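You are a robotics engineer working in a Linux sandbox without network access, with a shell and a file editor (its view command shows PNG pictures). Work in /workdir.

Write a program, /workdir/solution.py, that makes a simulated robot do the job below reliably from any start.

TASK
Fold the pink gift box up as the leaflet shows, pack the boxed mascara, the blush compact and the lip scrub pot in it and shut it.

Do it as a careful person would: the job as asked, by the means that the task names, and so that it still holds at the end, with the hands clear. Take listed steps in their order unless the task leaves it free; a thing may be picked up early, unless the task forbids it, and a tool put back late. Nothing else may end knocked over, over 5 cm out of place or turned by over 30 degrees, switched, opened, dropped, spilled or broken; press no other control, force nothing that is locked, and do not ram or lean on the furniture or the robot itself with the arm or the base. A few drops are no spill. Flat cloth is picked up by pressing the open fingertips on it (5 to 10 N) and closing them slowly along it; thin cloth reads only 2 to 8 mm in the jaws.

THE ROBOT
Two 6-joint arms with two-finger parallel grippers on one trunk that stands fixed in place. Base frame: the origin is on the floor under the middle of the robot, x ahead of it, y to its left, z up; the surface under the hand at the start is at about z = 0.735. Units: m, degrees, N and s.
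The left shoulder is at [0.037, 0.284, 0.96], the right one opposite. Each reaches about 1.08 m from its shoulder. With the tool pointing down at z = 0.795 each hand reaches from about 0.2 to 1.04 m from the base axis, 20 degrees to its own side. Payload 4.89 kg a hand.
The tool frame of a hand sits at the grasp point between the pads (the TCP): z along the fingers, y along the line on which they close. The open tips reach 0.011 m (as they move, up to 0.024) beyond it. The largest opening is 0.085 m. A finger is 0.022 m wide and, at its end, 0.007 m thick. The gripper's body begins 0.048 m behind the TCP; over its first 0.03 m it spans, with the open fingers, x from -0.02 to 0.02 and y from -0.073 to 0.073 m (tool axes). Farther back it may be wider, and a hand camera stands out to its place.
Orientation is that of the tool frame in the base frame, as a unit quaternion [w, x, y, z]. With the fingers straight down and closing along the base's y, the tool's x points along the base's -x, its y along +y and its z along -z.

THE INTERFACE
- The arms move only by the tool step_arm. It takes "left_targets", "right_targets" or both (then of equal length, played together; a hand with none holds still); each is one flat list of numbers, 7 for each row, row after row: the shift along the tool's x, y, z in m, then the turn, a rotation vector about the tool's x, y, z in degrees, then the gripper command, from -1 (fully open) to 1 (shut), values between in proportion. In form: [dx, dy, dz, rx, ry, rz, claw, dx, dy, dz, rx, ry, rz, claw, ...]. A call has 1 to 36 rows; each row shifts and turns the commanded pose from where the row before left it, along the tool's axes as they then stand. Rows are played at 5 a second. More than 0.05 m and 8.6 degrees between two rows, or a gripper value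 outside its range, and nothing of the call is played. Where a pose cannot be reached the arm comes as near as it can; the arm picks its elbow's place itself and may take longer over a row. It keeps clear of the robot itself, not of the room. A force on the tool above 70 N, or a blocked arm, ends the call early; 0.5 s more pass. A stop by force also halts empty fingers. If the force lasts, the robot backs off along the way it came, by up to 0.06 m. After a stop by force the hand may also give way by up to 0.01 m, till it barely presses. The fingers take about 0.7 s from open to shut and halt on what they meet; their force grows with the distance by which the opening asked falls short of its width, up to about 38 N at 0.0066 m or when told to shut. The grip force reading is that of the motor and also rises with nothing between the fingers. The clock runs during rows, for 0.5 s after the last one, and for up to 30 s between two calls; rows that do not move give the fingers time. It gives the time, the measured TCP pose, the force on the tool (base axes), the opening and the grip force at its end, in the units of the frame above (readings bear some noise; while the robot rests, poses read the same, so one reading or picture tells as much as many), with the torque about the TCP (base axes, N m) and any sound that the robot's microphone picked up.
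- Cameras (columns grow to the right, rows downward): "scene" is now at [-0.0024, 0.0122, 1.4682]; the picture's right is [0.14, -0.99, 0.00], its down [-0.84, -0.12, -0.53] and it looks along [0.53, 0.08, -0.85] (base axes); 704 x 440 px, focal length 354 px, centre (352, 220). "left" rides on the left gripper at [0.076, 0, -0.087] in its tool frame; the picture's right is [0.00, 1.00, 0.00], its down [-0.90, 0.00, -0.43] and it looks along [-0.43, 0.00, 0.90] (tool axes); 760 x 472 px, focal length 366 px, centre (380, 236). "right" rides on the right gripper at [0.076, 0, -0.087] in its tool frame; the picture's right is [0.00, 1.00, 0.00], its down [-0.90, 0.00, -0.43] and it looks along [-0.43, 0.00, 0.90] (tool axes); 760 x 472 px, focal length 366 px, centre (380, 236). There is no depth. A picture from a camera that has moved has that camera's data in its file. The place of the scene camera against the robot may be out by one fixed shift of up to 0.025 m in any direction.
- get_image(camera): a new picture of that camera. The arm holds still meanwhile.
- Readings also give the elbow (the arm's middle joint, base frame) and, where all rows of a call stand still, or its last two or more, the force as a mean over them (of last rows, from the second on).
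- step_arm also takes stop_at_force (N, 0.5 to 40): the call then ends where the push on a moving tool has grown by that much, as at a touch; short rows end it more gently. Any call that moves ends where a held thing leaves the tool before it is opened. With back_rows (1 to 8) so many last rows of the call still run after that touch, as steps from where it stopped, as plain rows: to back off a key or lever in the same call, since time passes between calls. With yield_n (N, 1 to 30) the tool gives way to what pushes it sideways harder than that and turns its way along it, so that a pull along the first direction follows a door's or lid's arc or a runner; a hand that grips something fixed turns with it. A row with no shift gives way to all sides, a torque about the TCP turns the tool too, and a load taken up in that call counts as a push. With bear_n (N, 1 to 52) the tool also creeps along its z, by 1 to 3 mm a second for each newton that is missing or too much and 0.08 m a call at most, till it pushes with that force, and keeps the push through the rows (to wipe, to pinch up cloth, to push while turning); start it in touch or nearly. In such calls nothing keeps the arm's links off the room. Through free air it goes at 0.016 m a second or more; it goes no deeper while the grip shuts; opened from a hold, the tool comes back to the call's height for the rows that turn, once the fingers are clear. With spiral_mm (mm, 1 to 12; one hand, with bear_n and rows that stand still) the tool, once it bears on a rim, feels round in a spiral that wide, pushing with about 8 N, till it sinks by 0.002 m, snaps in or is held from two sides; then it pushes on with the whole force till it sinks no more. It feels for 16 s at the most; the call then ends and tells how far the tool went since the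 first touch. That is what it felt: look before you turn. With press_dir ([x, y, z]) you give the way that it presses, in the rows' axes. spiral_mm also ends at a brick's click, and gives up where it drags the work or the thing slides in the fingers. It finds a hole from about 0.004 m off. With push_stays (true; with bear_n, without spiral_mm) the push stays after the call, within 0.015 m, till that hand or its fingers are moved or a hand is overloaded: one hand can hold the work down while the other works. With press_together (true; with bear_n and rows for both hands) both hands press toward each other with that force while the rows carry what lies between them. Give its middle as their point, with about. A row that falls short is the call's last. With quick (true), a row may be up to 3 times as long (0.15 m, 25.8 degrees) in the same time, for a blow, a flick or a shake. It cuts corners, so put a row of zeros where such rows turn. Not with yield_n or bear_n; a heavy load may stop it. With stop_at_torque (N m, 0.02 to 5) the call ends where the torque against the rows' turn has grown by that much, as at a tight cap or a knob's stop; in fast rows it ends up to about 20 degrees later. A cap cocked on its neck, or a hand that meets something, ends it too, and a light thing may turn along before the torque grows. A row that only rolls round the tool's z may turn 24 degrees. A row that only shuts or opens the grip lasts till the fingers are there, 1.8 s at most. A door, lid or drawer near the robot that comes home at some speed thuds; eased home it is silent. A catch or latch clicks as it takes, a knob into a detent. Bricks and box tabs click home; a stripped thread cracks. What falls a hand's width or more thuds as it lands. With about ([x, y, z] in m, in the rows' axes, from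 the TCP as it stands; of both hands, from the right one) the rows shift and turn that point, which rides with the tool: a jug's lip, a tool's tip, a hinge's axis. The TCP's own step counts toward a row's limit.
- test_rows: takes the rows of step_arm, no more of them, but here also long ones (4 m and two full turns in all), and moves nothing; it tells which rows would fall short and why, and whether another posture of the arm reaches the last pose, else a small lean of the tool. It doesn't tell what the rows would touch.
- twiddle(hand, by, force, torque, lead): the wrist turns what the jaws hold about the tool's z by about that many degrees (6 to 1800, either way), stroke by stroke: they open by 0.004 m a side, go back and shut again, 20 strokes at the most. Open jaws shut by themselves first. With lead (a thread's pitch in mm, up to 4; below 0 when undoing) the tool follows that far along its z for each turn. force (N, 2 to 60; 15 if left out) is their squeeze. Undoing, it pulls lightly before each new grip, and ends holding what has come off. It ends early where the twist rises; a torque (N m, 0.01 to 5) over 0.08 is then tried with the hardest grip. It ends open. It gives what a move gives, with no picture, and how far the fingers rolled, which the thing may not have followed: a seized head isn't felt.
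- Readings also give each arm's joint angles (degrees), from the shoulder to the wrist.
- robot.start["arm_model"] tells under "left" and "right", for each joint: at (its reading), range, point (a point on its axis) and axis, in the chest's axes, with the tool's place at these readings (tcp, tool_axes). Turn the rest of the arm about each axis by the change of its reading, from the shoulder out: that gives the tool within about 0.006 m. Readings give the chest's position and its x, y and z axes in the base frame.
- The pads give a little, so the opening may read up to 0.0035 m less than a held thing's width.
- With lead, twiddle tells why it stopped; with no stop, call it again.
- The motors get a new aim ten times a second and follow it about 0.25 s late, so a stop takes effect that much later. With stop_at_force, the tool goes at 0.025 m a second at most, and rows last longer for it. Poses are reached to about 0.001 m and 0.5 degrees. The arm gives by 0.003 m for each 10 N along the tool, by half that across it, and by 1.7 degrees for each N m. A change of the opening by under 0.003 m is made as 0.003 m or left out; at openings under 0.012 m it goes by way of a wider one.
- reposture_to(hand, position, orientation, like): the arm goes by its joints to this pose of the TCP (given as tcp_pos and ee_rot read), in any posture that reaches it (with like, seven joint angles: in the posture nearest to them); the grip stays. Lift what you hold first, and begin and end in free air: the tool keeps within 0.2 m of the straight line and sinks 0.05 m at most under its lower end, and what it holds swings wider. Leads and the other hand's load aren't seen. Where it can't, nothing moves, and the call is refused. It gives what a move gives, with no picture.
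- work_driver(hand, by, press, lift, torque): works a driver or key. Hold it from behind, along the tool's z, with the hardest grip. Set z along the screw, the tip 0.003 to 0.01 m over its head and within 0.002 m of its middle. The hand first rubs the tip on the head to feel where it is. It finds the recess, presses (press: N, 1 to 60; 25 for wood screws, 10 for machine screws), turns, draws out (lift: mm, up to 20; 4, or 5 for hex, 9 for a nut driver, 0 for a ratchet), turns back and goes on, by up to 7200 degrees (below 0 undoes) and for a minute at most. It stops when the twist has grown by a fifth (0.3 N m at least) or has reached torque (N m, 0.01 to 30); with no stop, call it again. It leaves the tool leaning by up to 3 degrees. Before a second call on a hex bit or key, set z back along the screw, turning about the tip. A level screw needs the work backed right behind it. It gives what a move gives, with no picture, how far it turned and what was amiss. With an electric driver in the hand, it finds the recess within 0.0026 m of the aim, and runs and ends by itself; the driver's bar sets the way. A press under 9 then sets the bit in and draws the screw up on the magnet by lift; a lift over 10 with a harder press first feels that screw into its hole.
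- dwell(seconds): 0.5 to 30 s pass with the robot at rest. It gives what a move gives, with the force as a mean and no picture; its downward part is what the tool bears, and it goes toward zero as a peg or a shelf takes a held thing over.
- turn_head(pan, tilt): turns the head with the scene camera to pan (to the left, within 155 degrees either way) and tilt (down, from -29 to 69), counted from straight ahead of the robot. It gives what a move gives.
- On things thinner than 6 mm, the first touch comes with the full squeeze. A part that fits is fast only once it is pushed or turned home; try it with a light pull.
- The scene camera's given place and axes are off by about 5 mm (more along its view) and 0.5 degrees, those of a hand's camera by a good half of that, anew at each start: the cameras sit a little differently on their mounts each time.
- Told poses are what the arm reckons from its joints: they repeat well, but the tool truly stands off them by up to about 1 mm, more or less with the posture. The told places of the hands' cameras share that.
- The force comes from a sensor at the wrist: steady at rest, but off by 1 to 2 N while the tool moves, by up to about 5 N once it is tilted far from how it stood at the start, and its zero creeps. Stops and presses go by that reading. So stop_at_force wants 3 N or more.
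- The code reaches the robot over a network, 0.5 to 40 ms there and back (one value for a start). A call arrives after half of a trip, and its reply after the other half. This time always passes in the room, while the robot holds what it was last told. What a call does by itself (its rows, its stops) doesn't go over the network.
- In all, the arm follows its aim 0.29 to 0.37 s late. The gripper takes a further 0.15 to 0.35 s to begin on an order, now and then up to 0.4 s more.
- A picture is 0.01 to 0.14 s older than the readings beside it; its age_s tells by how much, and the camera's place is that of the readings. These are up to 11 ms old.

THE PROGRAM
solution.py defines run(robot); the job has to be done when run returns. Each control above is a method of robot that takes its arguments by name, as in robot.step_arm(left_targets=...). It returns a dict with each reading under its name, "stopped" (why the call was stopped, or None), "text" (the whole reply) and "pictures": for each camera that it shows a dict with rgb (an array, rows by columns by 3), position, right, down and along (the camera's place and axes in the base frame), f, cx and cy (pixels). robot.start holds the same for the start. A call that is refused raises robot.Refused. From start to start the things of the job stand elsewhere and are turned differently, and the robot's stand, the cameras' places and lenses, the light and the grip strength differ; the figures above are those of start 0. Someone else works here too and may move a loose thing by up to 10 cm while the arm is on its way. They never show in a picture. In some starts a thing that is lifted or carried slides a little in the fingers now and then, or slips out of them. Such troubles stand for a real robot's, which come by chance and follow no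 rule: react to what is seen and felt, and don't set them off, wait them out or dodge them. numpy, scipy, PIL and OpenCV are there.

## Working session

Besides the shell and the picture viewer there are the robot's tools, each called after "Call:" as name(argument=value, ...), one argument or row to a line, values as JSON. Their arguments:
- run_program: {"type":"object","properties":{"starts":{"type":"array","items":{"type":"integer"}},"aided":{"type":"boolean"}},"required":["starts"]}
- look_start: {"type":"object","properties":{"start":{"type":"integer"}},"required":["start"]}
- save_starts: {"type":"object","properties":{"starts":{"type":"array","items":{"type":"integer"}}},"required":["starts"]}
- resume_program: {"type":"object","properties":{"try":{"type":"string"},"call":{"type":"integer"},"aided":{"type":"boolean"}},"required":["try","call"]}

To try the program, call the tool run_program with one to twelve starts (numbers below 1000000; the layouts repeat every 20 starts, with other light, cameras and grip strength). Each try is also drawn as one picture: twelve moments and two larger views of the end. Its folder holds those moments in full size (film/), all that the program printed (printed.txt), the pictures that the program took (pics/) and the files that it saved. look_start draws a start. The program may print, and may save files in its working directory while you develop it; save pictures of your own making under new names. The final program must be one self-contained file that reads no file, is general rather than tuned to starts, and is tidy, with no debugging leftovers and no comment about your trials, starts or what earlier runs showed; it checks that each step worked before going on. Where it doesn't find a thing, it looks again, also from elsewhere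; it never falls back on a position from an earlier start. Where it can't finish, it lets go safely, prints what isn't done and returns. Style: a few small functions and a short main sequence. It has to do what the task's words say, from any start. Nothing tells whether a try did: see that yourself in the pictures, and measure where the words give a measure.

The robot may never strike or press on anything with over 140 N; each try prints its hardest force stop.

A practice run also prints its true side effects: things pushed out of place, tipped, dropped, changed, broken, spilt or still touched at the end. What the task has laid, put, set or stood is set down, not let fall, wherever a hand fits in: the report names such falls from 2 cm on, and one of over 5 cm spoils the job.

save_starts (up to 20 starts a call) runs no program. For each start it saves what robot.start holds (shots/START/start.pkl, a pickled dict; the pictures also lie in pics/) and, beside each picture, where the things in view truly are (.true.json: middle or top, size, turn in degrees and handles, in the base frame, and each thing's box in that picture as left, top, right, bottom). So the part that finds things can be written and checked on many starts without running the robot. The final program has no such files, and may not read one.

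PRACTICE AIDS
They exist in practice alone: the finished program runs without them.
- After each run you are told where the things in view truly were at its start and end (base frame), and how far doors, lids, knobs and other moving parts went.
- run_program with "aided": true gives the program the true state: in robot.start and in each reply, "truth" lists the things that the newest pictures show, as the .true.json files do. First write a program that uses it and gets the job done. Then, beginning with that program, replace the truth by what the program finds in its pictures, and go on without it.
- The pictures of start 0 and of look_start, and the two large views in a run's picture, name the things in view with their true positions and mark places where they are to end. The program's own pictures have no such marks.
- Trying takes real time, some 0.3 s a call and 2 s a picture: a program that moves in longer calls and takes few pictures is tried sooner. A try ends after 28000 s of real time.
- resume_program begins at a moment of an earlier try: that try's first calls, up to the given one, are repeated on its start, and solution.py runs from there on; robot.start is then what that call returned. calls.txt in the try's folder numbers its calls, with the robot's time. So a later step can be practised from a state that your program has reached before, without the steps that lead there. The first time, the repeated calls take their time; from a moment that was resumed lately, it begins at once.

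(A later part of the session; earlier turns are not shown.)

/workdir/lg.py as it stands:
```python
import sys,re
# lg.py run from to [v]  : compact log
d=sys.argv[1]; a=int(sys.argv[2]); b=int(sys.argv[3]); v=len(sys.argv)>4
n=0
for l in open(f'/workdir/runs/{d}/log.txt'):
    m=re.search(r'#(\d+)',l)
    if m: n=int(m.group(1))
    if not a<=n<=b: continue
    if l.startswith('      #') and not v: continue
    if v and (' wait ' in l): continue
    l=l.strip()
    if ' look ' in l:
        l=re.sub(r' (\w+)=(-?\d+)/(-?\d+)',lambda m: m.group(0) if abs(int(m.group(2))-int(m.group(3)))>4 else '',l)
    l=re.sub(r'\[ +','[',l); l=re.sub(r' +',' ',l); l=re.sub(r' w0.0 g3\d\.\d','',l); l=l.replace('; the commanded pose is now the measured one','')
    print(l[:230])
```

Call:
run_program(
  starts=[3,7,9,8,15,16,17,0],
  aided=true,
)

```text
start 3: the program ran to its end; ended at 1112 s after 641 calls; force stops 0; side effects: none; picture: runs/058_start3/film.png
truly, at the start (base frame, m): pink gift box middle [0.416, -0.017, 0.736], turned 12.0 degrees; boxed mascara middle [0.295, -0.309, 0.749], turned 89.0 degrees; pink gift box inside top [0.416, -0.015, 0.738], turned 12.0 degrees; blush compact middle [0.37, -0.329, 0.748], turned 72.0 degrees; lip scrub pot middle [0.446, -0.312, 0.749], turned 93.0 degrees; gift box leaflet middle [0.676, 0.106, 0.868], turned -76.0 degrees; pink gift box right side middle [0.523, 0.007, 0.736], turned to -0.0 degrees (shut 90.0, open 0.0); pink gift box right back ear middle [0.503, 0.095, 0.736], turned to 0.0 degrees (shut 90.0, open 0.0); pink gift box right front ear middle [0.542, -0.084, 0.736], turned to -0.0 degrees (shut 90.0, open 0.0); pink gift box right lid wing middle [0.473, 0.18, 0.736],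 turned to 0.0 degrees (shut 90.0, open 0.0); pink gift box back wall middle [0.397, 0.072, 0.736], turned to -0.0 degrees (shut 90.0, open 0.0); pink gift box front wall middle [0.436, -0.106, 0.736], turned to -0.0 degrees (shut 90.0, open 0.0); pink gift box wall top middle [0.442, -0.133, 0.736], turned to -0.0 degrees (shut 90.0, open 0.0); folded shorts middle [0.394, -0.795, 0.759], turned -89.0 degrees; pink gift box inner wall middle [0.448, -0.16, 0.736], turned to 0.0 degrees (shut 90.0, open 0.0); folded shorts middle [0.387, -0.798, 0.743], turned -91.0 degrees
truly, at the end (base frame, m): pink gift box middle [0.383, -0.015, 0.736], turned 0.0 degrees; boxed mascara middle [0.384, 0.022, 0.748], turned 0.0 degrees; pink gift box inside top [0.383, -0.014, 0.738], turned 0.0 degrees; blush compact middle [0.357, -0.029, 0.748], turned 150.0 degrees; lip scrub pot middle [0.422, -0.026, 0.749], turned 78.0 degrees; pink gift box wall top middle [0.383, -0.079, 0.786], turned to 88.8 degrees (shut 90.0, open 0.0); pink gift box lid flap middle [0.383, -0.071, 0.766], turned to 87.4 degrees (shut 90.0, open 0.0); pink gift box front wall middle [0.383, -0.082, 0.761], turned to 89.4 degrees (shut 90.0, open 0.0); pink gift box inner wall middle [0.383, -0.075, 0.761], turned to 90.3 degrees (shut 90.0, open 0.0); pink gift box left front ear middle [0.329, -0.078, 0.76], turned to 89.6 degrees (shut 90.0, open 0.0); pink gift box lid middle [0.383, -0.008, 0.786], turned to 92.2 degrees (shut 90.0, open 0.0); pink gift box left lid wing middle [0.307, -0.011, 0.768], turned to 99.7 degrees (shut 90.0, open 0.0); pink gift box right lid wing middle [0.46, -0.012, 0.768], turned to 99.7 degrees (shut 90.0, open 0.0); pink gift box left side middle [0.3, -0.015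, 0.761], turned to 91.3 degrees (shut 90.0, open 0.0); pink gift box right side middle [0.467, -0.016, 0.761], turned to 90.3 degrees (shut 90.0, open 0.0); pink gift box back wall middle [0.384, 0.052, 0.761], turned to 87.4 degrees (shut 90.0, open 0.0)
truly, parts that move: pink gift box right side turns from 90 (shut) to 0 (open) degrees: -0 at the start, -0 to 152.9 on the way, 90.3 at the end; pink gift box right back ear turns from 90 (shut) to 0 (open) degrees: 0 at the start, -52.1 to 152.4 on the way, 89.4 at the end; pink gift box right front ear turns from 90 (shut) to 0 (open) degrees: -0 at the start, -52.1 to 150.7 on the way, 89.6 at the end; pink gift box right lid wing turns from 90 (shut) to 0 (open) degrees: 0 at the start, 0 to 167.7 on the way, 99.7 at the end; pink gift box back wall turns from 90 (shut) to 0 (open) degrees: -0 at the start, -0.1 to 90.5 on the way, 87.4 at the end; pink gift box front wall turns from 90 (shut) to 0 (open) degrees: -0 at the start, -0 to 90.6 on the way, 89.4 at the end; pink gift box wall top turns from 90 (shut) to 0 (open) degrees: -0 at the start, -0 to 97.8 on the way, 88.8 at the end; pink gift box inner wall turns from 90 (shut) to 0 (open) degrees: 0 at the start, 0 to 110.2 on the way, 90.3 at the end

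start 7: the program ran to its end; ended at 1129 s after 683 calls; force stops 0; side effects: none; picture: runs/058_start7/film.png
truly, at the start (base frame, m): pink gift box middle [0.433, 0.191, 0.736], turned 12.0 degrees; boxed mascara middle [0.433, -0.228, 0.749], turned -130.0 degrees; pink gift box inside top [0.433, 0.193, 0.738], turned 12.0 degrees; blush compact middle [0.388, -0.166, 0.748], turned -147.0 degrees; lip scrub pot middle [0.318, -0.131, 0.749], turned -126.0 degrees; gift box leaflet middle [0.668, 0.203, 0.868], turned -84.0 degrees; pink gift box right front ear middle [0.558, 0.122, 0.736], turned to -0.0 degrees (shut 90.0, open 0.0); pink gift box right side middle [0.54, 0.213, 0.736], turned to -0.0 degrees (shut 90.0, open 0.0); pink gift box front wall middle [0.452, 0.102, 0.736], turned to -0.0 degrees (shut 90.0, open 0.0); pink gift box wall top middle [0.457, 0.074, 0.736], turned to -0.0 degrees (shut 90.0, open 0.0); pink gift box inner wall middle [0.463, 0.047, 0.736], turned to 0.0 degrees (shut 90.0, open 0.0); pink gift box right back ear middle [0.521, 0.302, 0.736], turned to 0.0 degrees (shut 90.0, open 0.0); pink gift box back wall middle [0.415, 0.28, 0.736], turned to -0.0 degrees (shut 90.0, open 0.0); pink gift box left front ear middle [0.346, 0.079, 0.736], turned to -0.0 degrees (shut 90.0, open 0.0); pink gift box left side middle [0.327, 0.169, 0.736], turned to -0.0 degrees (shut 90.0, open 0.0); pink gift box right lid wing middle [0.493, 0.387, 0.736], turned to 0.0 degrees (shut 90.0, open 0.0)
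truly, at the end (base frame, m): pink gift box middle [0.383, 0.167, 0.736], turned 2.0 degrees; boxed mascara middle [0.386, 0.205, 0.748], turned -177.0 degrees; pink gift box inside top [0.383, 0.169, 0.738], turned 2.0 degrees; blush compact middle [0.361, 0.151, 0.748], turned -70.0 degrees; lip scrub pot middle [0.423, 0.158, 0.749], turned -139.0 degrees; pink gift box wall top middle [0.386, 0.104, 0.785], turned to 91.0 degrees (shut 90.0, open 0.0); pink gift box lid middle [0.383, 0.174, 0.785], turned to 93.0 degrees (shut 90.0, open 0.0); pink gift box lid flap middle [0.386, 0.112, 0.764], turned to 86.7 degrees (shut 90.0, open 0.0); pink gift box front wall middle [0.386, 0.1, 0.761], turned to 89.4 degrees (shut 90.0, open 0.0); pink gift box inner wall middle [0.386, 0.107, 0.761], turned to 88.2 degrees (shut 90.0, open 0.0); pink gift box left front ear middle [0.331, 0.101, 0.761], turned to 89.6 degrees (shut 90.0, open 0.0); pink gift box right front ear middle [0.441, 0.106, 0.761], turned to 89.6 degrees (shut 90.0, open 0.0); pink gift box left lid wing middle [0.306, 0.168, 0.767], turned to 99.2 degrees (shut 90.0, open 0.0); pink gift box right lid wing middle [0.46, 0.175, 0.767], turned to 97.5 degrees (shut 90.0, open 0.0); pink gift box left side middle [0.299, 0.163, 0.761], turned to 89.9 degrees (shut 90.0, open 0.0); pink gift box right side middle [0.467, 0.171, 0.761], turned to 89.6 degrees (shut 90.0, open 0.0)
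truly, parts that move: pink gift box right front ear turns from 90 (shut) to 0 (open) degrees: -0 at the start, -27.9 to 151.4 on the way, 89.6 at the end; pink gift box right side turns from 90 (shut) to 0 (open) degrees: -0 at the start, -0 to 146.6 on the way, 89.6 at the end; pink gift box front wall turns from 90 (shut) to 0 (open) degrees: -0 at the start, -0 to 90.6 on the way, 89.4 at the end; pink gift box wall top turns from 90 (shut) to 0 (open) degrees: -0 at the start, -0 to 97.5 on the way, 91 at the end; pink gift box inner wall turns from 90 (shut) to 0 (open) degrees: 0 at the start, 0 to 109 on the way, 88.2 at the end; pink gift box right back ear turns from 90 (shut) to 0 (open) degrees: 0 at the start, -27.9 to 154.1 on the way, 90.8 at the end; pink gift box back wall turns from 90 (shut) to 0 (open) degrees: -0 at the start, -0 to 90.5 on the way, 87.5 at the end; pink gift box left front ear turns from 90 (shut) to 0 (open) degrees: -0 at the start, -51.7 to 148.7 on the way, 89.6 at the end

start 9: the program ran to its end; ended at 147 s after 86 calls; force stops 0; side effects: none; picture: runs/058_start9/film.png
truly, at the start (base frame, m): pink gift box middle [0.463, 0.259, 0.736], turned 151.0 degrees; boxed mascara middle [0.401, -0.282, 0.749], turned 169.0 degrees; pink gift box inside top [0.462, 0.258, 0.738], turned 151.0 degrees; blush compact middle [0.433, -0.212, 0.748], turned 152.0 degrees; lip scrub pot middle [0.428, -0.134, 0.749], turned 173.0 degrees; pink gift box left side middle [0.557, 0.206, 0.736], turned to -0.0 degrees (shut 90.0, open 0.0); pink gift box left back ear middle [0.512, 0.127, 0.736], turned to 0.0 degrees (shut 90.0, open 0.0); gift box leaflet middle [0.726, 0.099, 0.868], turned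 -91.0 degrees; pink gift box back wall middle [0.418, 0.18, 0.736], turned to -0.0 degrees (shut 90.0, open 0.0); pink gift box left front ear middle [0.603, 0.286, 0.736], turned to -0.0 degrees (shut 90.0, open 0.0); spares tray middle [0.422, -0.207, 0.743], turned 164.0 degrees; pink gift box left lid wing middle [0.459, 0.054, 0.736], turned to 0.0 degrees (shut 90.0, open 0.0); pink gift box front wall middle [0.507, 0.339, 0.736], turned to -0.0 degrees (shut 90.0, open 0.0); pink gift box lid middle [0.375, 0.105, 0.736], turned to -0.0 degrees (shut 90.0, open 0.0); pink gift box wall top middle [0.521, 0.363, 0.736], turned to -0.0 degrees (shut 90.0, open 0.0); pink gift box inner wall middle [0.535, 0.387, 0.736], turned to -0.0 degrees (shut 90.0, open 0.0)
truly, at the end (base frame, m): pink gift box middle [0.446, 0.239, 0.737], turned 106.0 degrees; boxed mascara middle [0.401, -0.282, 0.749], turned 169.0 degrees; pink gift box inside top [0.444, 0.239, 0.738], turned 106.0 degrees; blush compact middle [0.433, -0.212, 0.748], turned 152.0 degrees; lip scrub pot middle [0.428, -0.134, 0.749], turned 173.0 degrees; pink gift box left front ear middle [0.565, 0.161, 0.737], turned to 0.0 degrees (shut 90.0, open 0.0); pink gift box left side middle [0.477, 0.135, 0.737], turned to 0.0 degrees (shut 90.0, open 0.0); gift box leaflet middle [0.726, 0.099, 0.868], turned -91.0 degrees; pink gift box front wall middle [0.534, 0.265, 0.737], turned to 0.0 degrees (shut 90.0, open 0.0); pink gift box right back ear middle [0.328, 0.318, 0.737], turned to 0.0 degrees (shut 90.0, open 0.0); pink gift box wall top middle [0.56, 0.273, 0.737], turned to -0.0 degrees (shut 90.0, open 0.0); pink gift box inner wall middle [0.587, 0.281, 0.737], turned to -0.0 degrees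 (shut 90.0, open 0.0); pink gift box right lid wing middle [0.246, 0.282, 0.737], turned to 0.0 degrees (shut 90.0, open 0.0); pink gift box right side middle [0.415, 0.343, 0.737], turned to -0.0 degrees (shut 90.0, open 0.0); pink gift box left back ear middle [0.39, 0.11, 0.737], turned to 0.0 degrees (shut 90.0, open 0.0); pink gift box back wall middle [0.359, 0.213, 0.737], turned to -0.0 degrees (shut 90.0, open 0.0)
truly, parts that move: pink gift box left side turns from 90 (shut) to 0 (open) degrees: -0 at the start, -0 to -0 on the way, 0 at the end; pink gift box left back ear turns from 90 (shut) to 0 (open) degrees: 0 at the start, 0 to 0 on the way, 0 at the end; pink gift box back wall turns from 90 (shut) to 0 (open) degrees: -0 at the start, -0 to -0 on the way, -0 at the end; pink gift box left front ear turns from 90 (shut) to 0 (open) degrees: -0 at the start, -0 to -0 on the way, 0 at the end; pink gift box left lid wing turns from 90 (shut) to 0 (open) degrees: 0 at the start, 0 to 0.1 on the way, 0 at the end; pink gift box front wall turns from 90 (shut) to 0 (open) degrees: -0 at the start, -0 to -0 on the way, 0 at the end; pink gift box lid turns from 90 (shut) to 0 (open) degrees: -0 at the start, -0 to -0 on the way, 0 at the end; pink gift box wall top turns from 90 (shut) to 0 (open) degrees: -0 at the start, -0 to -0 on the way, -0 at the end
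FAILED in 1 Trouble('a pose is out of reach')

start 8: the program ran to its end; ended at 712 s after 425 calls; force stops 0; side effects: none; picture: runs/058_start8/film.png
truly, at the start (base frame, m): pink gift box middle [0.478, 0.229, 0.736], turned -29.0 degrees; boxed mascara middle [0.546, -0.075, 0.749], turned 17.0 degrees; pink gift box inside top [0.478, 0.23, 0.738], turned -29.0 degrees; blush compact middle [0.549, -0.152, 0.748], turned 0.0 degrees; lip scrub pot middle [0.59, -0.219, 0.749], turned 21.0 degrees; gift box leaflet middle [0.8, 0.155, 0.868], turned -90.0 degrees; pink gift box right back ear middle [0.616, 0.256, 0.736], turned to 0.0 degrees (shut 90.0, open 0.0); pink gift box right lid wing middle [0.65, 0.34, 0.736], turned to 0.0 degrees (shut 90.0, open 0.0); spares tray middle [0.561, -0.151, 0.743], turned 12.0 degrees; pink gift box right side middle [0.573, 0.177, 0.736], turned to -0.0 degrees (shut 90.0, open 0.0); pink gift box lid middle [0.563, 0.384, 0.736], turned to -0.0 degrees (shut 90.0, open 0.0); pink gift box back wall middle [0.521, 0.309, 0.736], turned to -0.0 degrees (shut 90.0, open 0.0); pink gift box lid flap middle [0.602, 0.456, 0.736], turned to 0.0 degrees (shut 90.0, open 0.0); pink gift box right front ear middle [0.528, 0.096, 0.736], turned to -0.0 degrees (shut 90.0, open 0.0); pink gift box left lid wing middle [0.478, 0.434, 0.736], turned to 0.0 degrees (shut 90.0, open 0.0); pink gift box front wall middle [0.434, 0.149, 0.736], turned to -0.0 degrees (shut 90.0, open 0.0)
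truly, at the end (base frame, m): pink gift box middle [0.481, 0.223, 0.736], turned 3.0 degrees; pink gift box inside top [0.481, 0.224, 0.738], turned 3.0 degrees; pink gift box lid middle [0.471, 0.398, 0.754], turned to 0.0 degrees (shut 90.0, open 0.0); pink gift box lid flap middle [0.468, 0.458, 0.783], turned to 84.5 degrees (shut 90.0, open 0.0); pink gift box back wall middle [0.476, 0.314, 0.74], turned to 9.0 degrees (shut 90.0, open 0.0); pink gift box left lid wing middle [0.374, 0.396, 0.754], turned to 0.2 degrees (shut 90.0, open 0.0); pink gift box left back ear middle [0.421, 0.283, 0.761], turned to 90.3 degrees (shut 90.0, open 0.0); pink gift box right back ear middle [0.534, 0.29, 0.761], turned to 88.8 degrees (shut 90.0, open 0.0); pink gift box right lid wing middle [0.569, 0.407, 0.754], turned to 0.1 degrees (shut 90.0, open 0.0); pink gift box left side middle [0.397, 0.218, 0.761], turned to 90.4 degrees (shut 90.0, open 0.0); pink gift box right side middle [0.565, 0.227, 0.761], turned to 89.3 degrees (shut 90.0, open 0.0); pink gift box wall top middle [0.484, 0.159, 0.786], turned to 90.5 degrees (shut 90.0, open 0.0); pink gift box inner wall middle [0.484, 0.163, 0.761], turned to 88.7 degrees (shut 90.0, open 0.0); pink gift box front wall middle [0.485, 0.156, 0.761], turned to 89.4 degrees (shut 90.0, open 0.0); gift box leaflet middle [0.8, 0.155, 0.868], turned -90.0 degrees
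truly, parts that move: pink gift box right back ear turns from 90 (shut) to 0 (open) degrees: 0 at the start, -32.4 to 150.6 on the way, 88.8 at the end; pink gift box right lid wing turns from 90 (shut) to 0 (open) degrees: 0 at the start, 0 to 0.1 on the way, 0.1 at the end; pink gift box right side turns from 90 (shut) to 0 (open) degrees: -0 at the start, -0 to 147.8 on the way, 89.3 at the end; pink gift box lid turns from 90 (shut) to 0 (open) degrees: -0 at the start, -0.3 to 8.3 on the way, 0 at the end; pink gift box back wall turns from 90 (shut) to 0 (open) degrees: -0 at the start, -0 to 9 on the way, 9 at the end; pink gift box lid flap turns from 90 (shut) to 0 (open) degrees: 0 at the start, -2.3 to 141.7 on the way, 84.5 at the end; pink gift box right front ear turns from 90 (shut) to 0 (open) degrees: -0 at the start, -32.5 to 152.8 on the way, 89.6 at the end; pink gift box left lid wing turns from 90 (shut) to 0 (open) degrees: 0 at the start, 0 to 0.2 on the way, 0.2 at the end
folding the flap: the box is not to be seen as it should be
folding the flap: the box is not to be seen as it should be
folding the flap: the box is not to be seen as it should be
FAILED in 6 Trouble('folding the flap did not work')

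start 15: the program ran to its end; ended at 1055 s after 675 calls; force stops 0; side effects: none; picture: runs/058_start15/film.png
truly, at the start (base frame, m): pink gift box middle [0.507, 0.179, 0.736], turned 33.0 degrees; boxed mascara middle [0.532, -0.254, 0.749], turned -175.0 degrees; pink gift box inside top [0.506, 0.18, 0.738], turned 33.0 degrees; blush compact middle [0.543, -0.178, 0.748], turned 168.0 degrees; lip scrub pot middle [0.517, -0.104, 0.749], turned -171.0 degrees; spares tray middle [0.531, -0.176, 0.743], turned -180.0 degrees; pink gift box front wall middle [0.557, 0.102, 0.736], turned to -0.0 degrees (shut 90.0, open 0.0); pink gift box right side middle [0.598, 0.238, 0.736], turned to -0.0 degrees (shut 90.0, open 0.0); pink gift box back wall middle [0.457, 0.255, 0.736], turned to -0.0 degrees (shut 90.0, open 0.0); pink gift box wall top middle [0.572, 0.079, 0.736], turned to -0.0 degrees (shut 90.0, open 0.0); pink gift box right front ear middle [0.648, 0.161, 0.736], turned to -0.0 degrees (shut 90.0, open 0.0); pink gift box left side middle [0.416, 0.119, 0.736], turned to -0.0 degrees (shut 90.0, open 0.0); pink gift box right back ear middle [0.548, 0.314, 0.736], turned to 0.0 degrees (shut 90.0, open 0.0); pink gift box inner wall middle [0.587, 0.056, 0.736], turned to 0.0 degrees (shut 90.0, open 0.0); pink gift box left front ear middle [0.467, 0.042, 0.736], turned to -0.0 degrees (shut 90.0, open 0.0); pink gift box left back ear middle [0.366, 0.195, 0.736], turned to 0.0 degrees (shut 90.0, open 0.0)
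truly, at the end (base frame, m): pink gift box middle [0.514, 0.185, 0.736], turned -1.0 degrees; boxed mascara middle [0.532, -0.254, 0.749], turned -175.0 degrees; pink gift box inside top [0.514, 0.187, 0.738], turned -1.0 degrees; blush compact middle [0.543, -0.178, 0.748], turned 168.0 degrees; lip scrub pot middle [0.517, -0.104, 0.749], turned -171.0 degrees; pink gift box wall top middle [0.513, 0.122, 0.785], turned to 94.1 degrees (shut 90.0, open 0.0); pink gift box front wall middle [0.513, 0.119, 0.761], turned to 89.4 degrees (shut 90.0, open 0.0); pink gift box inner wall middle [0.513, 0.126, 0.761], turned to 85.1 degrees (shut 90.0, open 0.0); pink gift box right front ear middle [0.568, 0.121, 0.761], turned to 89.6 degrees (shut 90.0, open 0.0); pink gift box right side middle [0.598, 0.184, 0.761], turned to 89.8 degrees (shut 90.0, open 0.0); pink gift box left side middle [0.43, 0.187, 0.761], turned to 89.9 degrees (shut 90.0, open 0.0); pink gift box lid flap middle [0.517, 0.365, 0.871], turned to 83.9 degrees (shut 90.0, open 0.0); pink gift box left back ear middle [0.459, 0.249, 0.761], turned to 90.4 degrees (shut 90.0, open 0.0); pink gift box right back ear middle [0.572, 0.248, 0.761], turned to 90.0 degrees (shut 90.0, open 0.0); pink gift box back wall middle [0.515, 0.27, 0.753], turned to 43.1 degrees (shut 90.0, open 0.0); pink gift box right lid wing middle [0.593, 0.321, 0.828], turned to 100.1 degrees (shut 90.0, open 0.0)
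truly, parts that move: pink gift box front wall turns from 90 (shut) to 0 (open) degrees: -0 at the start, -0 to 90.6 on the way, 89.4 at the end; pink gift box right side turns from 90 (shut) to 0 (open) degrees: -0 at the start, -0 to 146.6 on the way, 89.8 at the end; pink gift box back wall turns from 90 (shut) to 0 (open) degrees: -0 at the start, -0 to 44.7 on the way, 43.1 at the end; pink gift box wall top turns from 90 (shut) to 0 (open) degrees: -0 at the start, -0 to 97.5 on the way, 94.1 at the end; pink gift box right front ear turns from 90 (shut) to 0 (open) degrees: -0 at the start, -27.9 to 149.2 on the way, 89.6 at the end; pink gift box left side turns from 90 (shut) to 0 (open) degrees: -0 at the start, -0 to 155.1 on the way, 89.9 at the end; pink gift box right back ear turns from 90 (shut) to 0 (open) degrees: 0 at the start, -27.9 to 152.3 on the way, 90 at the end; pink gift box inner wall turns from 90 (shut) to 0 (open) degrees: 0 at the start, 0 to 108.8 on the way, 85.1 at the end
folding the flap: the box is not to be seen as it should be
standing the back wall: the box is not to be seen as it should be
standing the back wall: the box is not to be seen as it should be
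standing the back wall: the box could not be held in place
standing the back wall: the box could not be held in place
FAILED in 7 Trouble('standing the back wall did not work')

start 16: the program ran to its end; ended at 85 s after 52 calls; force stops 0; side effects: gift right front ear is still touched; picture: runs/058_start16/film.png
truly, at the start (base frame, m): pink gift box middle [0.422, 0.222, 0.736], turned -18.0 degrees; boxed mascara middle [0.433, -0.187, 0.749], turned 154.0 degrees; pink gift box inside top [0.423, 0.224, 0.738], turned -18.0 degrees; blush compact middle [0.482, -0.128, 0.748], turned 137.0 degrees; lip scrub pot middle [0.498, -0.051, 0.749], turned 158.0 degrees; spares tray middle [0.473, -0.12, 0.743], turned 149.0 degrees; gift box leaflet middle [0.695, 0.286, 0.868], turned -104.0 degrees; pink gift box back wall middle [0.451, 0.309, 0.736], turned to -0.0 degrees (shut 90.0, open 0.0); pink gift box right back ear middle [0.554, 0.275, 0.736], turned to 0.0 degrees (shut 90.0, open 0.0); pink gift box right side middle [0.526, 0.189, 0.736], turned to -0.0 degrees (shut 90.0, open 0.0); pink gift box lid middle [0.477, 0.391, 0.736], turned to -0.0 degrees (shut 90.0, open 0.0); pink gift box right lid wing middle [0.571, 0.364, 0.736], turned to 0.0 degrees (shut 90.0, open 0.0); pink gift box left back ear middle [0.347, 0.342, 0.736], turned to 0.0 degrees (shut 90.0, open 0.0); pink gift box front wall middle [0.394, 0.135, 0.736], turned to -0.0 degrees (shut 90.0, open 0.0); pink gift box left side middle [0.319, 0.256, 0.736], turned to -0.0 degrees (shut 90.0, open 0.0); pink gift box right front ear middle [0.497, 0.101, 0.736], turned to -0.0 degrees (shut 90.0, open 0.0)
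truly, at the end (base frame, m): pink gift box middle [0.409, 0.243, 0.737], turned -4.0 degrees; boxed mascara middle [0.433, -0.187, 0.749], turned 154.0 degrees; pink gift box inside top [0.409, 0.245, 0.738], turned -4.0 degrees; blush compact middle [0.482, -0.128, 0.748], turned 137.0 degrees; lip scrub pot middle [0.498, -0.051, 0.749], turned 158.0 degrees; pink gift box right front ear middle [0.512, 0.144, 0.736], turned to -0.0 degrees (shut 90.0, open 0.0); pink gift box left lid wing middle [0.323, 0.429, 0.737], turned to -0.0 degrees (shut 90.0, open 0.0); pink gift box lid middle [0.42, 0.42, 0.737], turned to 0.0 degrees (shut 90.0, open 0.0); pink gift box right side middle [0.518, 0.236, 0.737], turned to -0.0 degrees (shut 90.0, open 0.0); pink gift box lid flap middle [0.425, 0.501, 0.737], turned to 0.0 degrees (shut 90.0, open 0.0); pink gift box front wall middle [0.403, 0.152, 0.737], turned to 0.0 degrees (shut 90.0, open 0.0); pink gift box wall top middle [0.402, 0.124, 0.737], turned to -0.0 degrees (shut 90.0, open 0.0); pink gift box left back ear middle [0.307, 0.34, 0.737], turned to 0.0 degrees (shut 90.0, open 0.0); pink gift box inner wall middle [0.4, 0.097, 0.737], turned to -0.0 degrees (shut 90.0, open 0.0); pink gift box back wall middle [0.415, 0.334, 0.737], turned to -0.0 degrees (shut 90.0, open 0.0); pink gift box right back ear middle [0.523, 0.327, 0.737], turned to 0.0 degrees (shut 90.0, open 0.0)
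truly, parts that move: pink gift box back wall turns from 90 (shut) to 0 (open) degrees: -0 at the start, -0 to -0 on the way, -0 at the end; pink gift box right back ear turns from 90 (shut) to 0 (open) degrees: 0 at the start, 0 to 0 on the way, 0 at the end; pink gift box right side turns from 90 (shut) to 0 (open) degrees: -0 at the start, -0 to -0 on the way, -0 at the end; pink gift box lid turns from 90 (shut) to 0 (open) degrees: -0 at the start, -0 to -0 on the way, 0 at the end; pink gift box right lid wing turns from 90 (shut) to 0 (open) degrees: 0 at the start, 0 to 0 on the way, 0 at the end; pink gift box left back ear turns from 90 (shut) to 0 (open) degrees: 0 at the start, 0 to 0 on the way, 0 at the end; pink gift box front wall turns from 90 (shut) to 0 (open) degrees: -0 at the start, -0 to -0 on the way, 0 at the end; pink gift box left side turns from 90 (shut) to 0 (open) degrees: -0 at the start, -0 to -0 on the way, 0 at the end
FAILED in 1 Trouble('stopped in row 16 (left hand): the arm was blocked; the commanded pose is now the measured one')

start 17: the program ran to its end; ended at 777 s after 506 calls; force stops 0; side effects: gift lid is still touched; picture: runs/058_start17/film.png
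truly, at the start (base frame, m): pink gift box middle [0.41, 0.139, 0.736], turned 17.0 degrees; boxed mascara middle [0.464, -0.153, 0.749], turned -97.0 degrees; pink gift box inside top [0.409, 0.141, 0.738], turned 17.0 degrees; blush compact middle [0.392, -0.126, 0.748], turned -114.0 degrees; lip scrub pot middle [0.314, -0.136, 0.749], turned -93.0 degrees; gift box leaflet middle [0.693, 0.144, 0.868], turned -74.0 degrees; pink gift box right back ear middle [0.488, 0.257, 0.736], turned to 0.0 degrees (shut 90.0, open 0.0); pink gift box right side middle [0.514, 0.17, 0.736], turned to -0.0 degrees (shut 90.0, open 0.0); pink gift box right lid wing middle [0.452, 0.34, 0.736], turned to 0.0 degrees (shut 90.0, open 0.0); pink gift box right front ear middle [0.54, 0.082, 0.736], turned to -0.0 degrees (shut 90.0, open 0.0); spares tray middle [0.387, -0.137, 0.743], turned -102.0 degrees; pink gift box back wall middle [0.384, 0.227, 0.736], turned to -0.0 degrees (shut 90.0, open 0.0); pink gift box inner wall middle [0.452, -0.001, 0.736], turned to 0.0 degrees (shut 90.0, open 0.0); pink gift box lid middle [0.359, 0.309, 0.736], turned to -0.0 degrees (shut 90.0, open 0.0); pink gift box wall top middle [0.444, 0.025, 0.736], turned to -0.0 degrees (shut 90.0, open 0.0); pink gift box front wall middle [0.436, 0.052, 0.736], turned to -0.0 degrees (shut 90.0, open 0.0)
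truly, at the end (base frame, m): pink gift box middle [0.405, 0.169, 0.745], turned 5.0 degrees; boxed mascara middle [0.464, -0.153, 0.749], turned -97.0 degrees; blush compact middle [0.392, -0.126, 0.748], turned -114.0 degrees; lip scrub pot middle [0.314, -0.136, 0.749], turned -93.0 degrees; pink gift box lid flap middle [0.385, 0.409, 0.756], turned to 82.3 degrees (shut 90.0, open 0.0); pink gift box lid middle [0.39, 0.345, 0.736], turned to -0.0 degrees (shut 90.0, open 0.0); pink gift box left lid wing middle [0.293, 0.34, 0.737], turned to 0.2 degrees (shut 90.0, open 0.0); pink gift box right lid wing middle [0.488, 0.356, 0.737], turned to 0.1 degrees (shut 90.0, open 0.0); pink gift box back wall middle [0.397, 0.259, 0.736], turned to 7.0 degrees (shut 90.0, open 0.0); pink gift box left back ear middle [0.343, 0.228, 0.761], turned to 92.5 degrees (shut 90.0, open 0.0); pink gift box left side middle [0.321, 0.165, 0.769], turned to 89.9 degrees (shut 90.0, open 0.0); pink gift box wall top middle [0.409, 0.112, 0.801], turned to 91.9 degrees (shut 90.0, open 0.0); pink gift box front wall middle [0.41, 0.106, 0.777], turned to 89.4 degrees (shut 90.0, open 0.0); gift box leaflet middle [0.693, 0.144, 0.868], turned -74.0 degrees
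truly, parts that move: pink gift box right back ear turns from 90 (shut) to 0 (open) degrees: 0 at the start, -33.5 to 150.6 on the way, 88.6 at the end; pink gift box right side turns from 90 (shut) to 0 (open) degrees: -0 at the start, -0 to 148.1 on the way, 89.5 at the end; pink gift box right lid wing turns from 90 (shut) to 0 (open) degrees: 0 at the start, 0 to 0.1 on the way, 0.1 at the end; pink gift box right front ear turns from 90 (shut) to 0 (open) degrees: -0 at the start, -33.5 to 148.7 on the way, 89.6 at the end; pink gift box back wall turns from 90 (shut) to 0 (open) degrees: -0 at the start, -0 to 7 on the way, 7 at the end; pink gift box inner wall turns from 90 (shut) to 0 (open) degrees: 0 at the start, 0 to 109.9 on the way, 87.3 at the end; pink gift box lid turns from 90 (shut) to 0 (open) degrees: -0 at the start, -0.7 to 8.3 on the way, -0 at the end; pink gift box wall top turns from 90 (shut) to 0 (open) degrees: -0 at the start, -0 to 96.5 on the way, 91.9 at the end
lifting the left wing: a pose is out of reach
lifting the left wing: a pose is out of reach
lifting the left wing: a pose is out of reach
lifting the left wing: a pose is out of reach
folding the left wing: lifting the left wing did not work
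lifting the left wing: a pose is out of reach
lifting the left wing: a pose is out of reach
lifting the left wing: a pose is out of reach
lifting the left wing: a pose is out of reach
folding the left wing: lifting the left wing did not work
lifting the left wing: a pose is out of reach
lifting the left wing: a pose is out of reach
lifting the left wing: a pose is out of reach
lifting the left wing: a pose is out of reach
folding the left wing: lifting the left wing did not work
lifting the left wing: a pose is out of reach
lifting the left wing: a pose is out of reach
lifting the left wing: a pose is out of reach
lifting the left wing: a pose is out of reach
folding the left wing: lifting the left wing did not work
FAILED in 6 Trouble('folding the left wing did not work')

start 0: the program ran to its end; ended at 647 s after 386 calls; force stops 0; side effects: none; picture: runs/058_start0/film.png
truly, at the start (base frame, m): pink gift box middle [0.449, 0.247, 0.736], turned -12.0 degrees; boxed mascara middle [0.544, -0.105, 0.749], turned -40.0 degrees; pink gift box inside top [0.449, 0.248, 0.738], turned -12.0 degrees; blush compact middle [0.482, -0.15, 0.748], turned -57.0 degrees; lip scrub pot middle [0.447, -0.221, 0.749], turned -36.0 degrees; pink gift box right side middle [0.555, 0.224, 0.736], turned to -0.0 degrees (shut 90.0, open 0.0); pink gift box right front ear middle [0.535, 0.133, 0.736], turned to -0.0 degrees (shut 90.0, open 0.0); pink gift box front wall middle [0.429, 0.157, 0.736], turned to -0.0 degrees (shut 90.0, open 0.0); pink gift box right back ear middle [0.574, 0.312, 0.736], turned to 0.0 degrees (shut 90.0, open 0.0); pink gift box wall top middle [0.423, 0.13, 0.736], turned to -0.0 degrees (shut 90.0, open 0.0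); pink gift box back wall middle [0.468, 0.336, 0.736], turned to -0.0 degrees (shut 90.0, open 0.0); pink gift box inner wall middle [0.418, 0.103, 0.736], turned to 0.0 degrees (shut 90.0, open 0.0); pink gift box left side middle [0.342, 0.27, 0.736], turned to -0.0 degrees (shut 90.0, open 0.0); pink gift box left front ear middle [0.323, 0.179, 0.736], turned to -0.0 degrees (shut 90.0, open 0.0); gift box leaflet middle [0.804, 0.191, 0.868], turned -75.0 degrees; pink gift box right lid wing middle [0.582, 0.402, 0.736], turned to 0.0 degrees (shut 90.0, open 0.0)
truly, at the end (base frame, m): pink gift box middle [0.453, 0.251, 0.736], turned 1.0 degrees; pink gift box inside top [0.453, 0.252, 0.738], turned 1.0 degrees; pink gift box lid middle [0.451, 0.427, 0.754], turned to 0.0 degrees (shut 90.0, open 0.0); pink gift box lid flap middle [0.45, 0.487, 0.784], turned to 82.5 degrees (shut 90.0, open 0.0); pink gift box back wall middle [0.452, 0.342, 0.74], turned to 9.1 degrees (shut 90.0, open 0.0); pink gift box left lid wing middle [0.353, 0.428, 0.754], turned to 0.2 degrees (shut 90.0, open 0.0); pink gift box left back ear middle [0.397, 0.313, 0.76], turned to 89.7 degrees (shut 90.0, open 0.0); pink gift box right lid wing middle [0.549, 0.431, 0.754], turned to 0.1 degrees (shut 90.0, open 0.0); pink gift box right back ear middle [0.509, 0.315, 0.761], turned to 89.1 degrees (shut 90.0, open 0.0); pink gift box left side middle [0.37, 0.25, 0.761], turned to 91.5 degrees (shut 90.0, open 0.0); pink gift box right side middle [0.538, 0.252, 0.761], turned to 89.3 degrees (shut 90.0, open 0.0); pink gift box wall top middle [0.454, 0.187, 0.785], turned to 90.6 degrees (shut 90.0, open 0.0); pink gift box inner wall middle [0.454, 0.191, 0.761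], turned to 88.6 degrees (shut 90.0, open 0.0); pink gift box front wall middle [0.454, 0.184, 0.761], turned to 89.4 degrees (shut 90.0, open 0.0); gift box leaflet middle [0.804, 0.191, 0.868], turned -75.0 degrees
truly, parts that move: pink gift box right side turns from 90 (shut) to 0 (open) degrees: -0 at the start, -0 to 146.6 on the way, 89.3 at the end; pink gift box right front ear turns from 90 (shut) to 0 (open) degrees: -0 at the start, -27.9 to 151.7 on the way, 89.6 at the end; pink gift box front wall turns from 90 (shut) to 0 (open) degrees: -0 at the start, -0 to 90.6 on the way, 89.4 at the end; pink gift box right back ear turns from 90 (shut) to 0 (open) degrees: 0 at the start, -27.9 to 151.4 on the way, 89.1 at the end; pink gift box wall top turns from 90 (shut) to 0 (open) degrees: -0 at the start, -0 to 90.7 on the way, 90.6 at the end; pink gift box back wall turns from 90 (shut) to 0 (open) degrees: -0 at the start, -0 to 90.5 on the way, 9.1 at the end; pink gift box inner wall turns from 90 (shut) to 0 (open) degrees: 0 at the start, 0 to 111 on the way, 88.6 at the end; pink gift box left side turns from 90 (shut) to 0 (open) degrees: -0 at the start, -0 to 154.5 on the way, 91.5 at the end
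folding the flap: the box is not to be seen as it should be
folding the flap: the box is not to be seen as it should be
folding the flap: the box is not to be seen as it should be
FAILED in 6 Trouble('folding the flap did not work')
```

```bash
cd /workdir
for s in 9 16; do python lg.py 058_start$s 0 100 | grep -v '^File\|^~\|^\^' | cut -c1-220 | tail -22; done; for s in 8 15 0 17; do grep -h 'slide' runs/058_start$s/log.txt | cut -c1-150 | head -8; grep -A1 slide runs/058_start$s/log.txt >/dev/null; python lg.py 058_start$s 36 90 | grep look | cut -c1-90| head -4; done
```

```text
== 0 finding the box #0 0s real 0s
tray [0.42 -0.206 75. ] leaflet [0.729 0.094 0. ] edge 0.196 [0.461 0.258 150.434] err(0.6,2.1,-0.1) [0.001 0.001 -0.006 -0.066 0.047 0.245] [-0.003 -0.003 0.003 0.055 0.117 -0.061]
== 1 turning the blank #43 63s real 79s
#45 slide [0.461 0.258 150.434] -> [0.4 0.26 118.434] tests 2 [[0.11, -0.1], [-0.1, 0.17]]
#61 104s look r (0.426,0.255,123.8) a=0.97/304 err(-0.3,1.7,-0.1)
#63 slide [0.426 0.255 123.845] -> [0.41 0.26 91.845] tests 4 [[0.11, -0.1], [-0.1, 0.17]]
low agreement 0.11 282 [0.414 0.26 90.682]
#82 140s look r (0.444,0.238,106.4) a=0.98/282 err(-0.4,1.8,-0.1)
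#84 slide [0.444 0.238 106.353] -> [0.41 0.24 74.353] tests 6 [[0.1, 0.17], [-0.11, -0.1]]
#86 > left hand out of reach, approached as far as the arm can: row 9 (row 9: the arm would meet the robot's body; short by 0.033 m and 7.0 degrees)
self.bring({hand: above(grip) for hand, grip in grips.items()})
hand.move(self.box, stops[hand])
try: return f(h, *a, **k)
return self.play(rows, **options)
if self.take(self.robot.step_arm(**targets, **options)):
raise (Slipped if why and "left the tool" in why else Trouble)(why or "a pose is out of reach")
<run_path>.Trouble: a pose is out of reach
every row is in reach
== end #86 147s real 199s err(-0.4,1.9,-0.2)
== 0 finding the box #0 0s real 0s
tray [0.472 -0.12 60. ] leaflet [0.701 0.297 -14. ] edge 0.194 [0.421 0.222 -18.062] err(-1.5,-0.6,-0.1) [0.003 -0.001 0.003 -0.157 -0.001 0.507] [0.002 0.002 -0.001 0.044 -0.071 0.016]
== 1 turning the blank #43 61s real 86s
#45 slide [0.421 0.222 -18.062] -> [0.4 0.24 0. ] tests 2 [[-0.1, 0.17], [0.11, -0.1]]
#52 ! stopped in row 16 (left hand): the arm was blocked
#52 > left hand out of reach, approached as far as the arm can: row 15 (row 15: joint 3 at its end (1 is at the shoulder); short by 0.004 m and 1.0 degrees)
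job.slide(Frame(*places[0]), turning_grips(job, Frame(*places[0])))
log(f' #{job.robot.n} slide', job.box.pose.round(3), '->', goal.pose.round(3), 'tests', job.robot.tests, [g.tip[:2].round(2).tolist() for g in grips.values()]); _slide(job, goal, grips)
hand.take(reply)
raise (Slipped if why and "left the tool" in why else Trouble)(why or "a pose is out of reach")
<run_path>.Trouble: stopped in row 16 (left hand): the arm was blocked
left hand would fall short: row 1, 2, 3 (row 1: the arm would meet the robot's body; short by 0.012 m and 4.0 degrees; no clear posture reaches the last pose from here; it does with the tool turned by [-3.0, 14.0, -6.0] 
== end #52 85s real 120s err(-9.1,-3.2,3.6)
 #47 slide [  0.478   0.231 -28.706] -> [0.478 0.231 0.   ] tests 4 [[0.1, 0.17], [-0.11, -0.1]]
 #181 slide [0.481 0.233 3.245] -> [0.48  0.22  3.245] tests 17 [[0.0, 0.2], [0.0, -0.0]]
#63 104s look r (0.480,0.233,3.3) a=0.96/399 err(-0.3,1.9,0.0)
#68 112s look r (0.480,0.233,3.3) a=0.95/302 err(-0.1,1.8,0.0)
#74 118s look r (0.481,0.233,3.3) a=0.96/297 err(0.2,1.7,-0.0)
#88 138s look r left side (0.484,0.234,3.6) a=0.95/293 err(-0.2,1.8,-0.2)
 #46 slide [ 0.506  0.178 33.354] -> [0.506 0.178 1.354] tests 3 [[0.1, 0.17], [-0.11, -0.1]]
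#62 101s look r (0.509,0.181,-0.3) a=0.98/399 err(-0.7,-0.7,0.1)
#67 110s look r (0.509,0.181,-0.3) a=0.95/299 err(-0.2,-0.8,0.1)
#73 115s look r (0.509,0.180,-0.3) a=0.94/299 err(0.1,-1.0,0.1)
#87 136s look r left side (0.512,0.181,-0.1) a=0.98/287 err(-0.3,-0.4,0.1)
 #45 slide [  0.449   0.248 -12.299] -> [0.449 0.248 0.   ] tests 2 [[-0.1, 0.17], [0.11, -0.1]]
#61 99s look r (0.451,0.249,1.0) a=0.98/377 err(0.5,1.0,-0.1)
#66 107s look r (0.451,0.249,0.9) a=0.98/296 err(0.8,1.0,-0.1)
#72 113s look r (0.451,0.249,0.9) a=0.98/299 err(0.8,1.0,-0.1)
#86 132s look r left side (0.454,0.249,1.4) a=0.99/293 err(0.6,0.9,-0.2)
 #47 slide [ 0.408  0.139 16.605] -> [0.4  0.18 0.  ] tests 4 [[0.1, 0.17], [-0.11, -0.1]]
 #118 slide [0.418 0.17  4.446] -> [0.38  0.18  4.446] tests 9 [[0.0, 0.2], [0.0, -0.0]]
 #207 slide [0.384 0.181 4.294] -> [0.4   0.16  4.294] tests 23 [[0.0, 0.2], [0.0, -0.0]]
#63 100s look r (0.414,0.170,3.0) a=0.98/445 err(-1.2,0.2,0.0)
#68 108s look r (0.413,0.170,2.9) a=0.95/298 err(-1.9,-0.3,-0.1)
#74 113s look r (0.414,0.170,2.9) a=0.95/298 err(-1.8,-0.4,-0.1)
#88 134s look r left side (0.417,0.171,3.4) a=0.98/286 err(-1.6,-0.1,0.0)
```

```bash
cd /workdir; for s in 8 15; do sed -n '/== 5/,$p' runs/058_start$s/log.txt | grep -v '^      #' | grep -v '^ *File\|~~\|\^^' | sed -E 's/ (LBE|RBE|LS|RS|LFE|RFE)=[-0-9/]+//g' | cut -c1-130 | head -42; done
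```

```text
== 5 the back wall #291 504s real 830s
 #298 514s look l  (0.480,0.221,3.3) a=0.87/220 err(-1.9,-0.0,-0.3)
 #304 521s look l  (0.480,0.221,3.3) a=0.87/210 err(-2.0,-0.1,-0.3)
 #318 541s look l flap (0.480,0.221,3.3) a=0.84/210 err(-1.7,-0.1,-0.3) FL=19/22
 #325 550s look l  (0.482,0.220,3.7) a=0.88/290 err(0.3,-0.8,0.1) FL=17/22
 #331 556s look l  (0.482,0.221,3.6) a=0.92/293 err(-0.4,-0.5,0.1) FL=19/22
== 6 the wings and flap #344 593s real 993s
 #347 596s look l  (0.479,0.223,2.9) a=0.85/213 err(-2.0,-0.2,-0.3) BW=7/5 FL=15/16 LID=-1/0
 #357 620s look l flap (0.479,0.221,2.9) a=0.66/176 err(-2.0,-1.6,-0.3) BW=5/5 FL=77/83 LID=3/0
 #360 623s look l  (0.479,0.221,3.2) a=0.75/150 err(-1.6,-1.5,0.0) BW=5/5 FL=78/83 LID=3/0
   low agreement 0.48 237 [0.479 0.223 2.982]
   low agreement 0.2 161 [  0.398   0.249 -19.643]
   low agreement 0.18 163 [  0.394   0.251 -21.075]
   low agreement 0.13 277 [  0.406   0.244 -15.937]
 #387 668s look l  (0.480,0.222,3.2) a=0.93/356 err(-0.5,-0.8,0.1) BW=6/7 FL=84/84 LID=1/0
   low agreement 0.6 198 [0.479 0.223 3.005]
   low agreement 0.15 214 [  0.397   0.251 -20.457]
   low agreement 0.25 101 [  0.395   0.246 -19.425]
   low agreement 0.12 283 [  0.405   0.247 -16.49 ]
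 #410 695s look l  (0.481,0.222,3.3) a=0.95/353 err(-0.4,-0.8,0.2) BW=7/8 FL=84/84 LID=1/0
   low agreement 0.47 238 [0.479 0.223 2.993]
   low agreement 0.17 163 [  0.396   0.253 -21.093]
   low agreement 0.17 145 [  0.393   0.25  -20.636]
Traceback (most recent call last):
<run_path>.Trouble: folding the flap did not work
 every row is in reach
== end #425 712s real 1228s err(-89.4,-21.2,-24.8) BW=7/9 FL=84/84 LID=1/0
== 5 the back wall #262 468s real 760s
 #269 477s look l  (0.510,0.183,-1.1) a=0.86/224 err(-1.1,0.2,-0.4)
 #275 484s look l  (0.510,0.183,-1.1) a=0.87/205 err(-1.0,0.3,-0.3)
 #289 503s look l flap (0.510,0.183,-1.1) a=0.87/204 err(-1.4,0.2,-0.5) FL=20/22
 #296 512s look l  (0.512,0.182,-0.6) a=0.85/287 err(0.7,-0.6,0.0) FL=18/22
 #302 518s look l  (0.513,0.182,-0.6) a=0.87/282 err(0.8,-0.4,0.1) FL=17/22
== 6 the wings and flap #315 555s real 899s
 #318 558s look l  (0.510,0.185,-1.3) a=0.84/210 err(-1.9,0.3,-0.5) BW=7/5 FL=15/16 LID=-1/0
 #328 583s look l flap (0.510,0.184,-0.8) a=0.65/153 err(-1.5,-1.2,-0.1) BW=6/5 FL=76/83 LID=2/0
   low agreement 0.54 196 [ 0.51   0.183 -1.165]
   low agreement 0.15 154 [  0.427   0.213 -25.497]
   low agreement 0.16 95 [  0.426   0.204 -24.392]
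   low agreement 0.09 238 [  0.417   0.205 -25.121]
 #348 605s look l  (0.512,0.184,-0.8) a=0.95/358 err(0.1,-0.5,-0.0) BW=6/7 FL=75/83 LID=1/0
 #354 614s look l  (0.510,0.184,-1.2) a=0.63/179 err(-1.9,-1.4,-0.4) BW=5/7 FL=76/83 LID=2/0
 #364 639s look l flap (0.510,0.186,-1.2) a=0.69/247 err(-1.5,0.2,-0.4) BW=7/7 FL=84/85 LID=-1/0
 #372 649s look r  (0.512,0.184,-0.7) a=0.95/241 err(-0.1,-1.6,0.1) BW=7/8 FL=83/85 LID=1/0
 #378 656s look r  (0.513,0.185,-0.5) a=0.87/247 err(0.9,-0.6,0.3) BW=5/8 FL=84/85 LID=2/-0
 #392 676s look r left wing (0.514,0.185,-0.4) a=0.87/246 err(1.0,-0.9,0.3) BW=4/8 FL=83/85 LW=22/23 LID=3/-0
 #395 679s look r  (0.514,0.185,-0.4) a=0.88/251 err(1.0,-1.0,0.3) BW=5/8 FL=85/85 LW=22/23 LID=2/-0
 #405 706s look r left wing (0.514,0.185,-0.6) a=0.91/238 err(0.7,-0.6,0.3) BW=5/8 FL=84/85 LW=97/99 LID=1/-0
 #408 709s look r  (0.514,0.185,-0.5) a=0.89/235 err(0.8,-0.5,0.4) BW=6/8 FL=83/85 LW=97/99 LID=0/-0
 #422 729s look r right wing (0.514,0.185,-0.6) a=0.88/240 err(0.9,-1.0,0.4) BW=5/8 FL=84/85 LW=97/99 LID=1/-0 RW=23/24
 #425 732s look r  (0.514,0.185,-0.6) a=0.89/240 err(0.7,-0.8,0.4) BW=6/8 FL=84/85 LW=97/99 LID=0/-0 RW=23/24
 #435 760s look r right wing (0.514,0.185,-0.6) a=0.90/215 err(0.6,-0.7,0.4) BW=5/8 FL=83/85 LW=98/99 LID=0/-0 RW=100/100
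== 7 standing the lid up #435 760s real 1285s
 #442 772s look l  (0.513,0.185,-1.0) a=0.94/376 err(-0.2,-0.5,0.0) BW=7 FL=84/85 LW=98 LID=2 RW=100/100
 #448 777s look l  (0.513,0.185,-0.9) a=0.93/373 err(0.0,-0.3,0.0) BW=7/9 FL=84/85 LW=98 LID=3 RW=100
   low agreement 0.4 253 [ 0.515  0.184 -0.884]
   low agreement 0.49 283 [ 0.515  0.201 -0.537]
   low agreement 0.51 328 [ 0.517  0.207 -2.288]
   low agreement 0.0 90 [0.502 0.19  8.884]
   low agreement 0.3 399 [ 0.516  0.239 -1.891]
 #481 843s look l  (0.514,0.185,-1.1) a=0.63/295 err(0.1,-1.1,-0.1) BW=49/44 FL=84/84 LW=97 LID=12 RW=100
   low agreement 0.05 173 [ 0.516  0.187 -2.061]
   low agreement 0.41 244 [ 0.516  0.236 -1.034]
   low agreement 0.45 296 [ 0.516  0.23  -2.352]
   low agreement 0.16 96 [ 0.518  0.229 -1.235]
 #504 869s look l  (0.516,0.232,-1.2) a=0.60/164 err(0.9,45.4,-0.2) BW=47/44 FL=84 LW=98 LID=16/1 RW=100
   low agreement 0.08 117 [ 0.518  0.228 -1.685]
 #517 884s look l  (0.516,0.231,-1.2) a=0.68/223 err(1.0,44.7,-0.2) BW=47/44 FL=77 LW=99 LID=15/1 RW=100
   low agreement 0.0 139 [ 0.516  0.229 -1.267]
```

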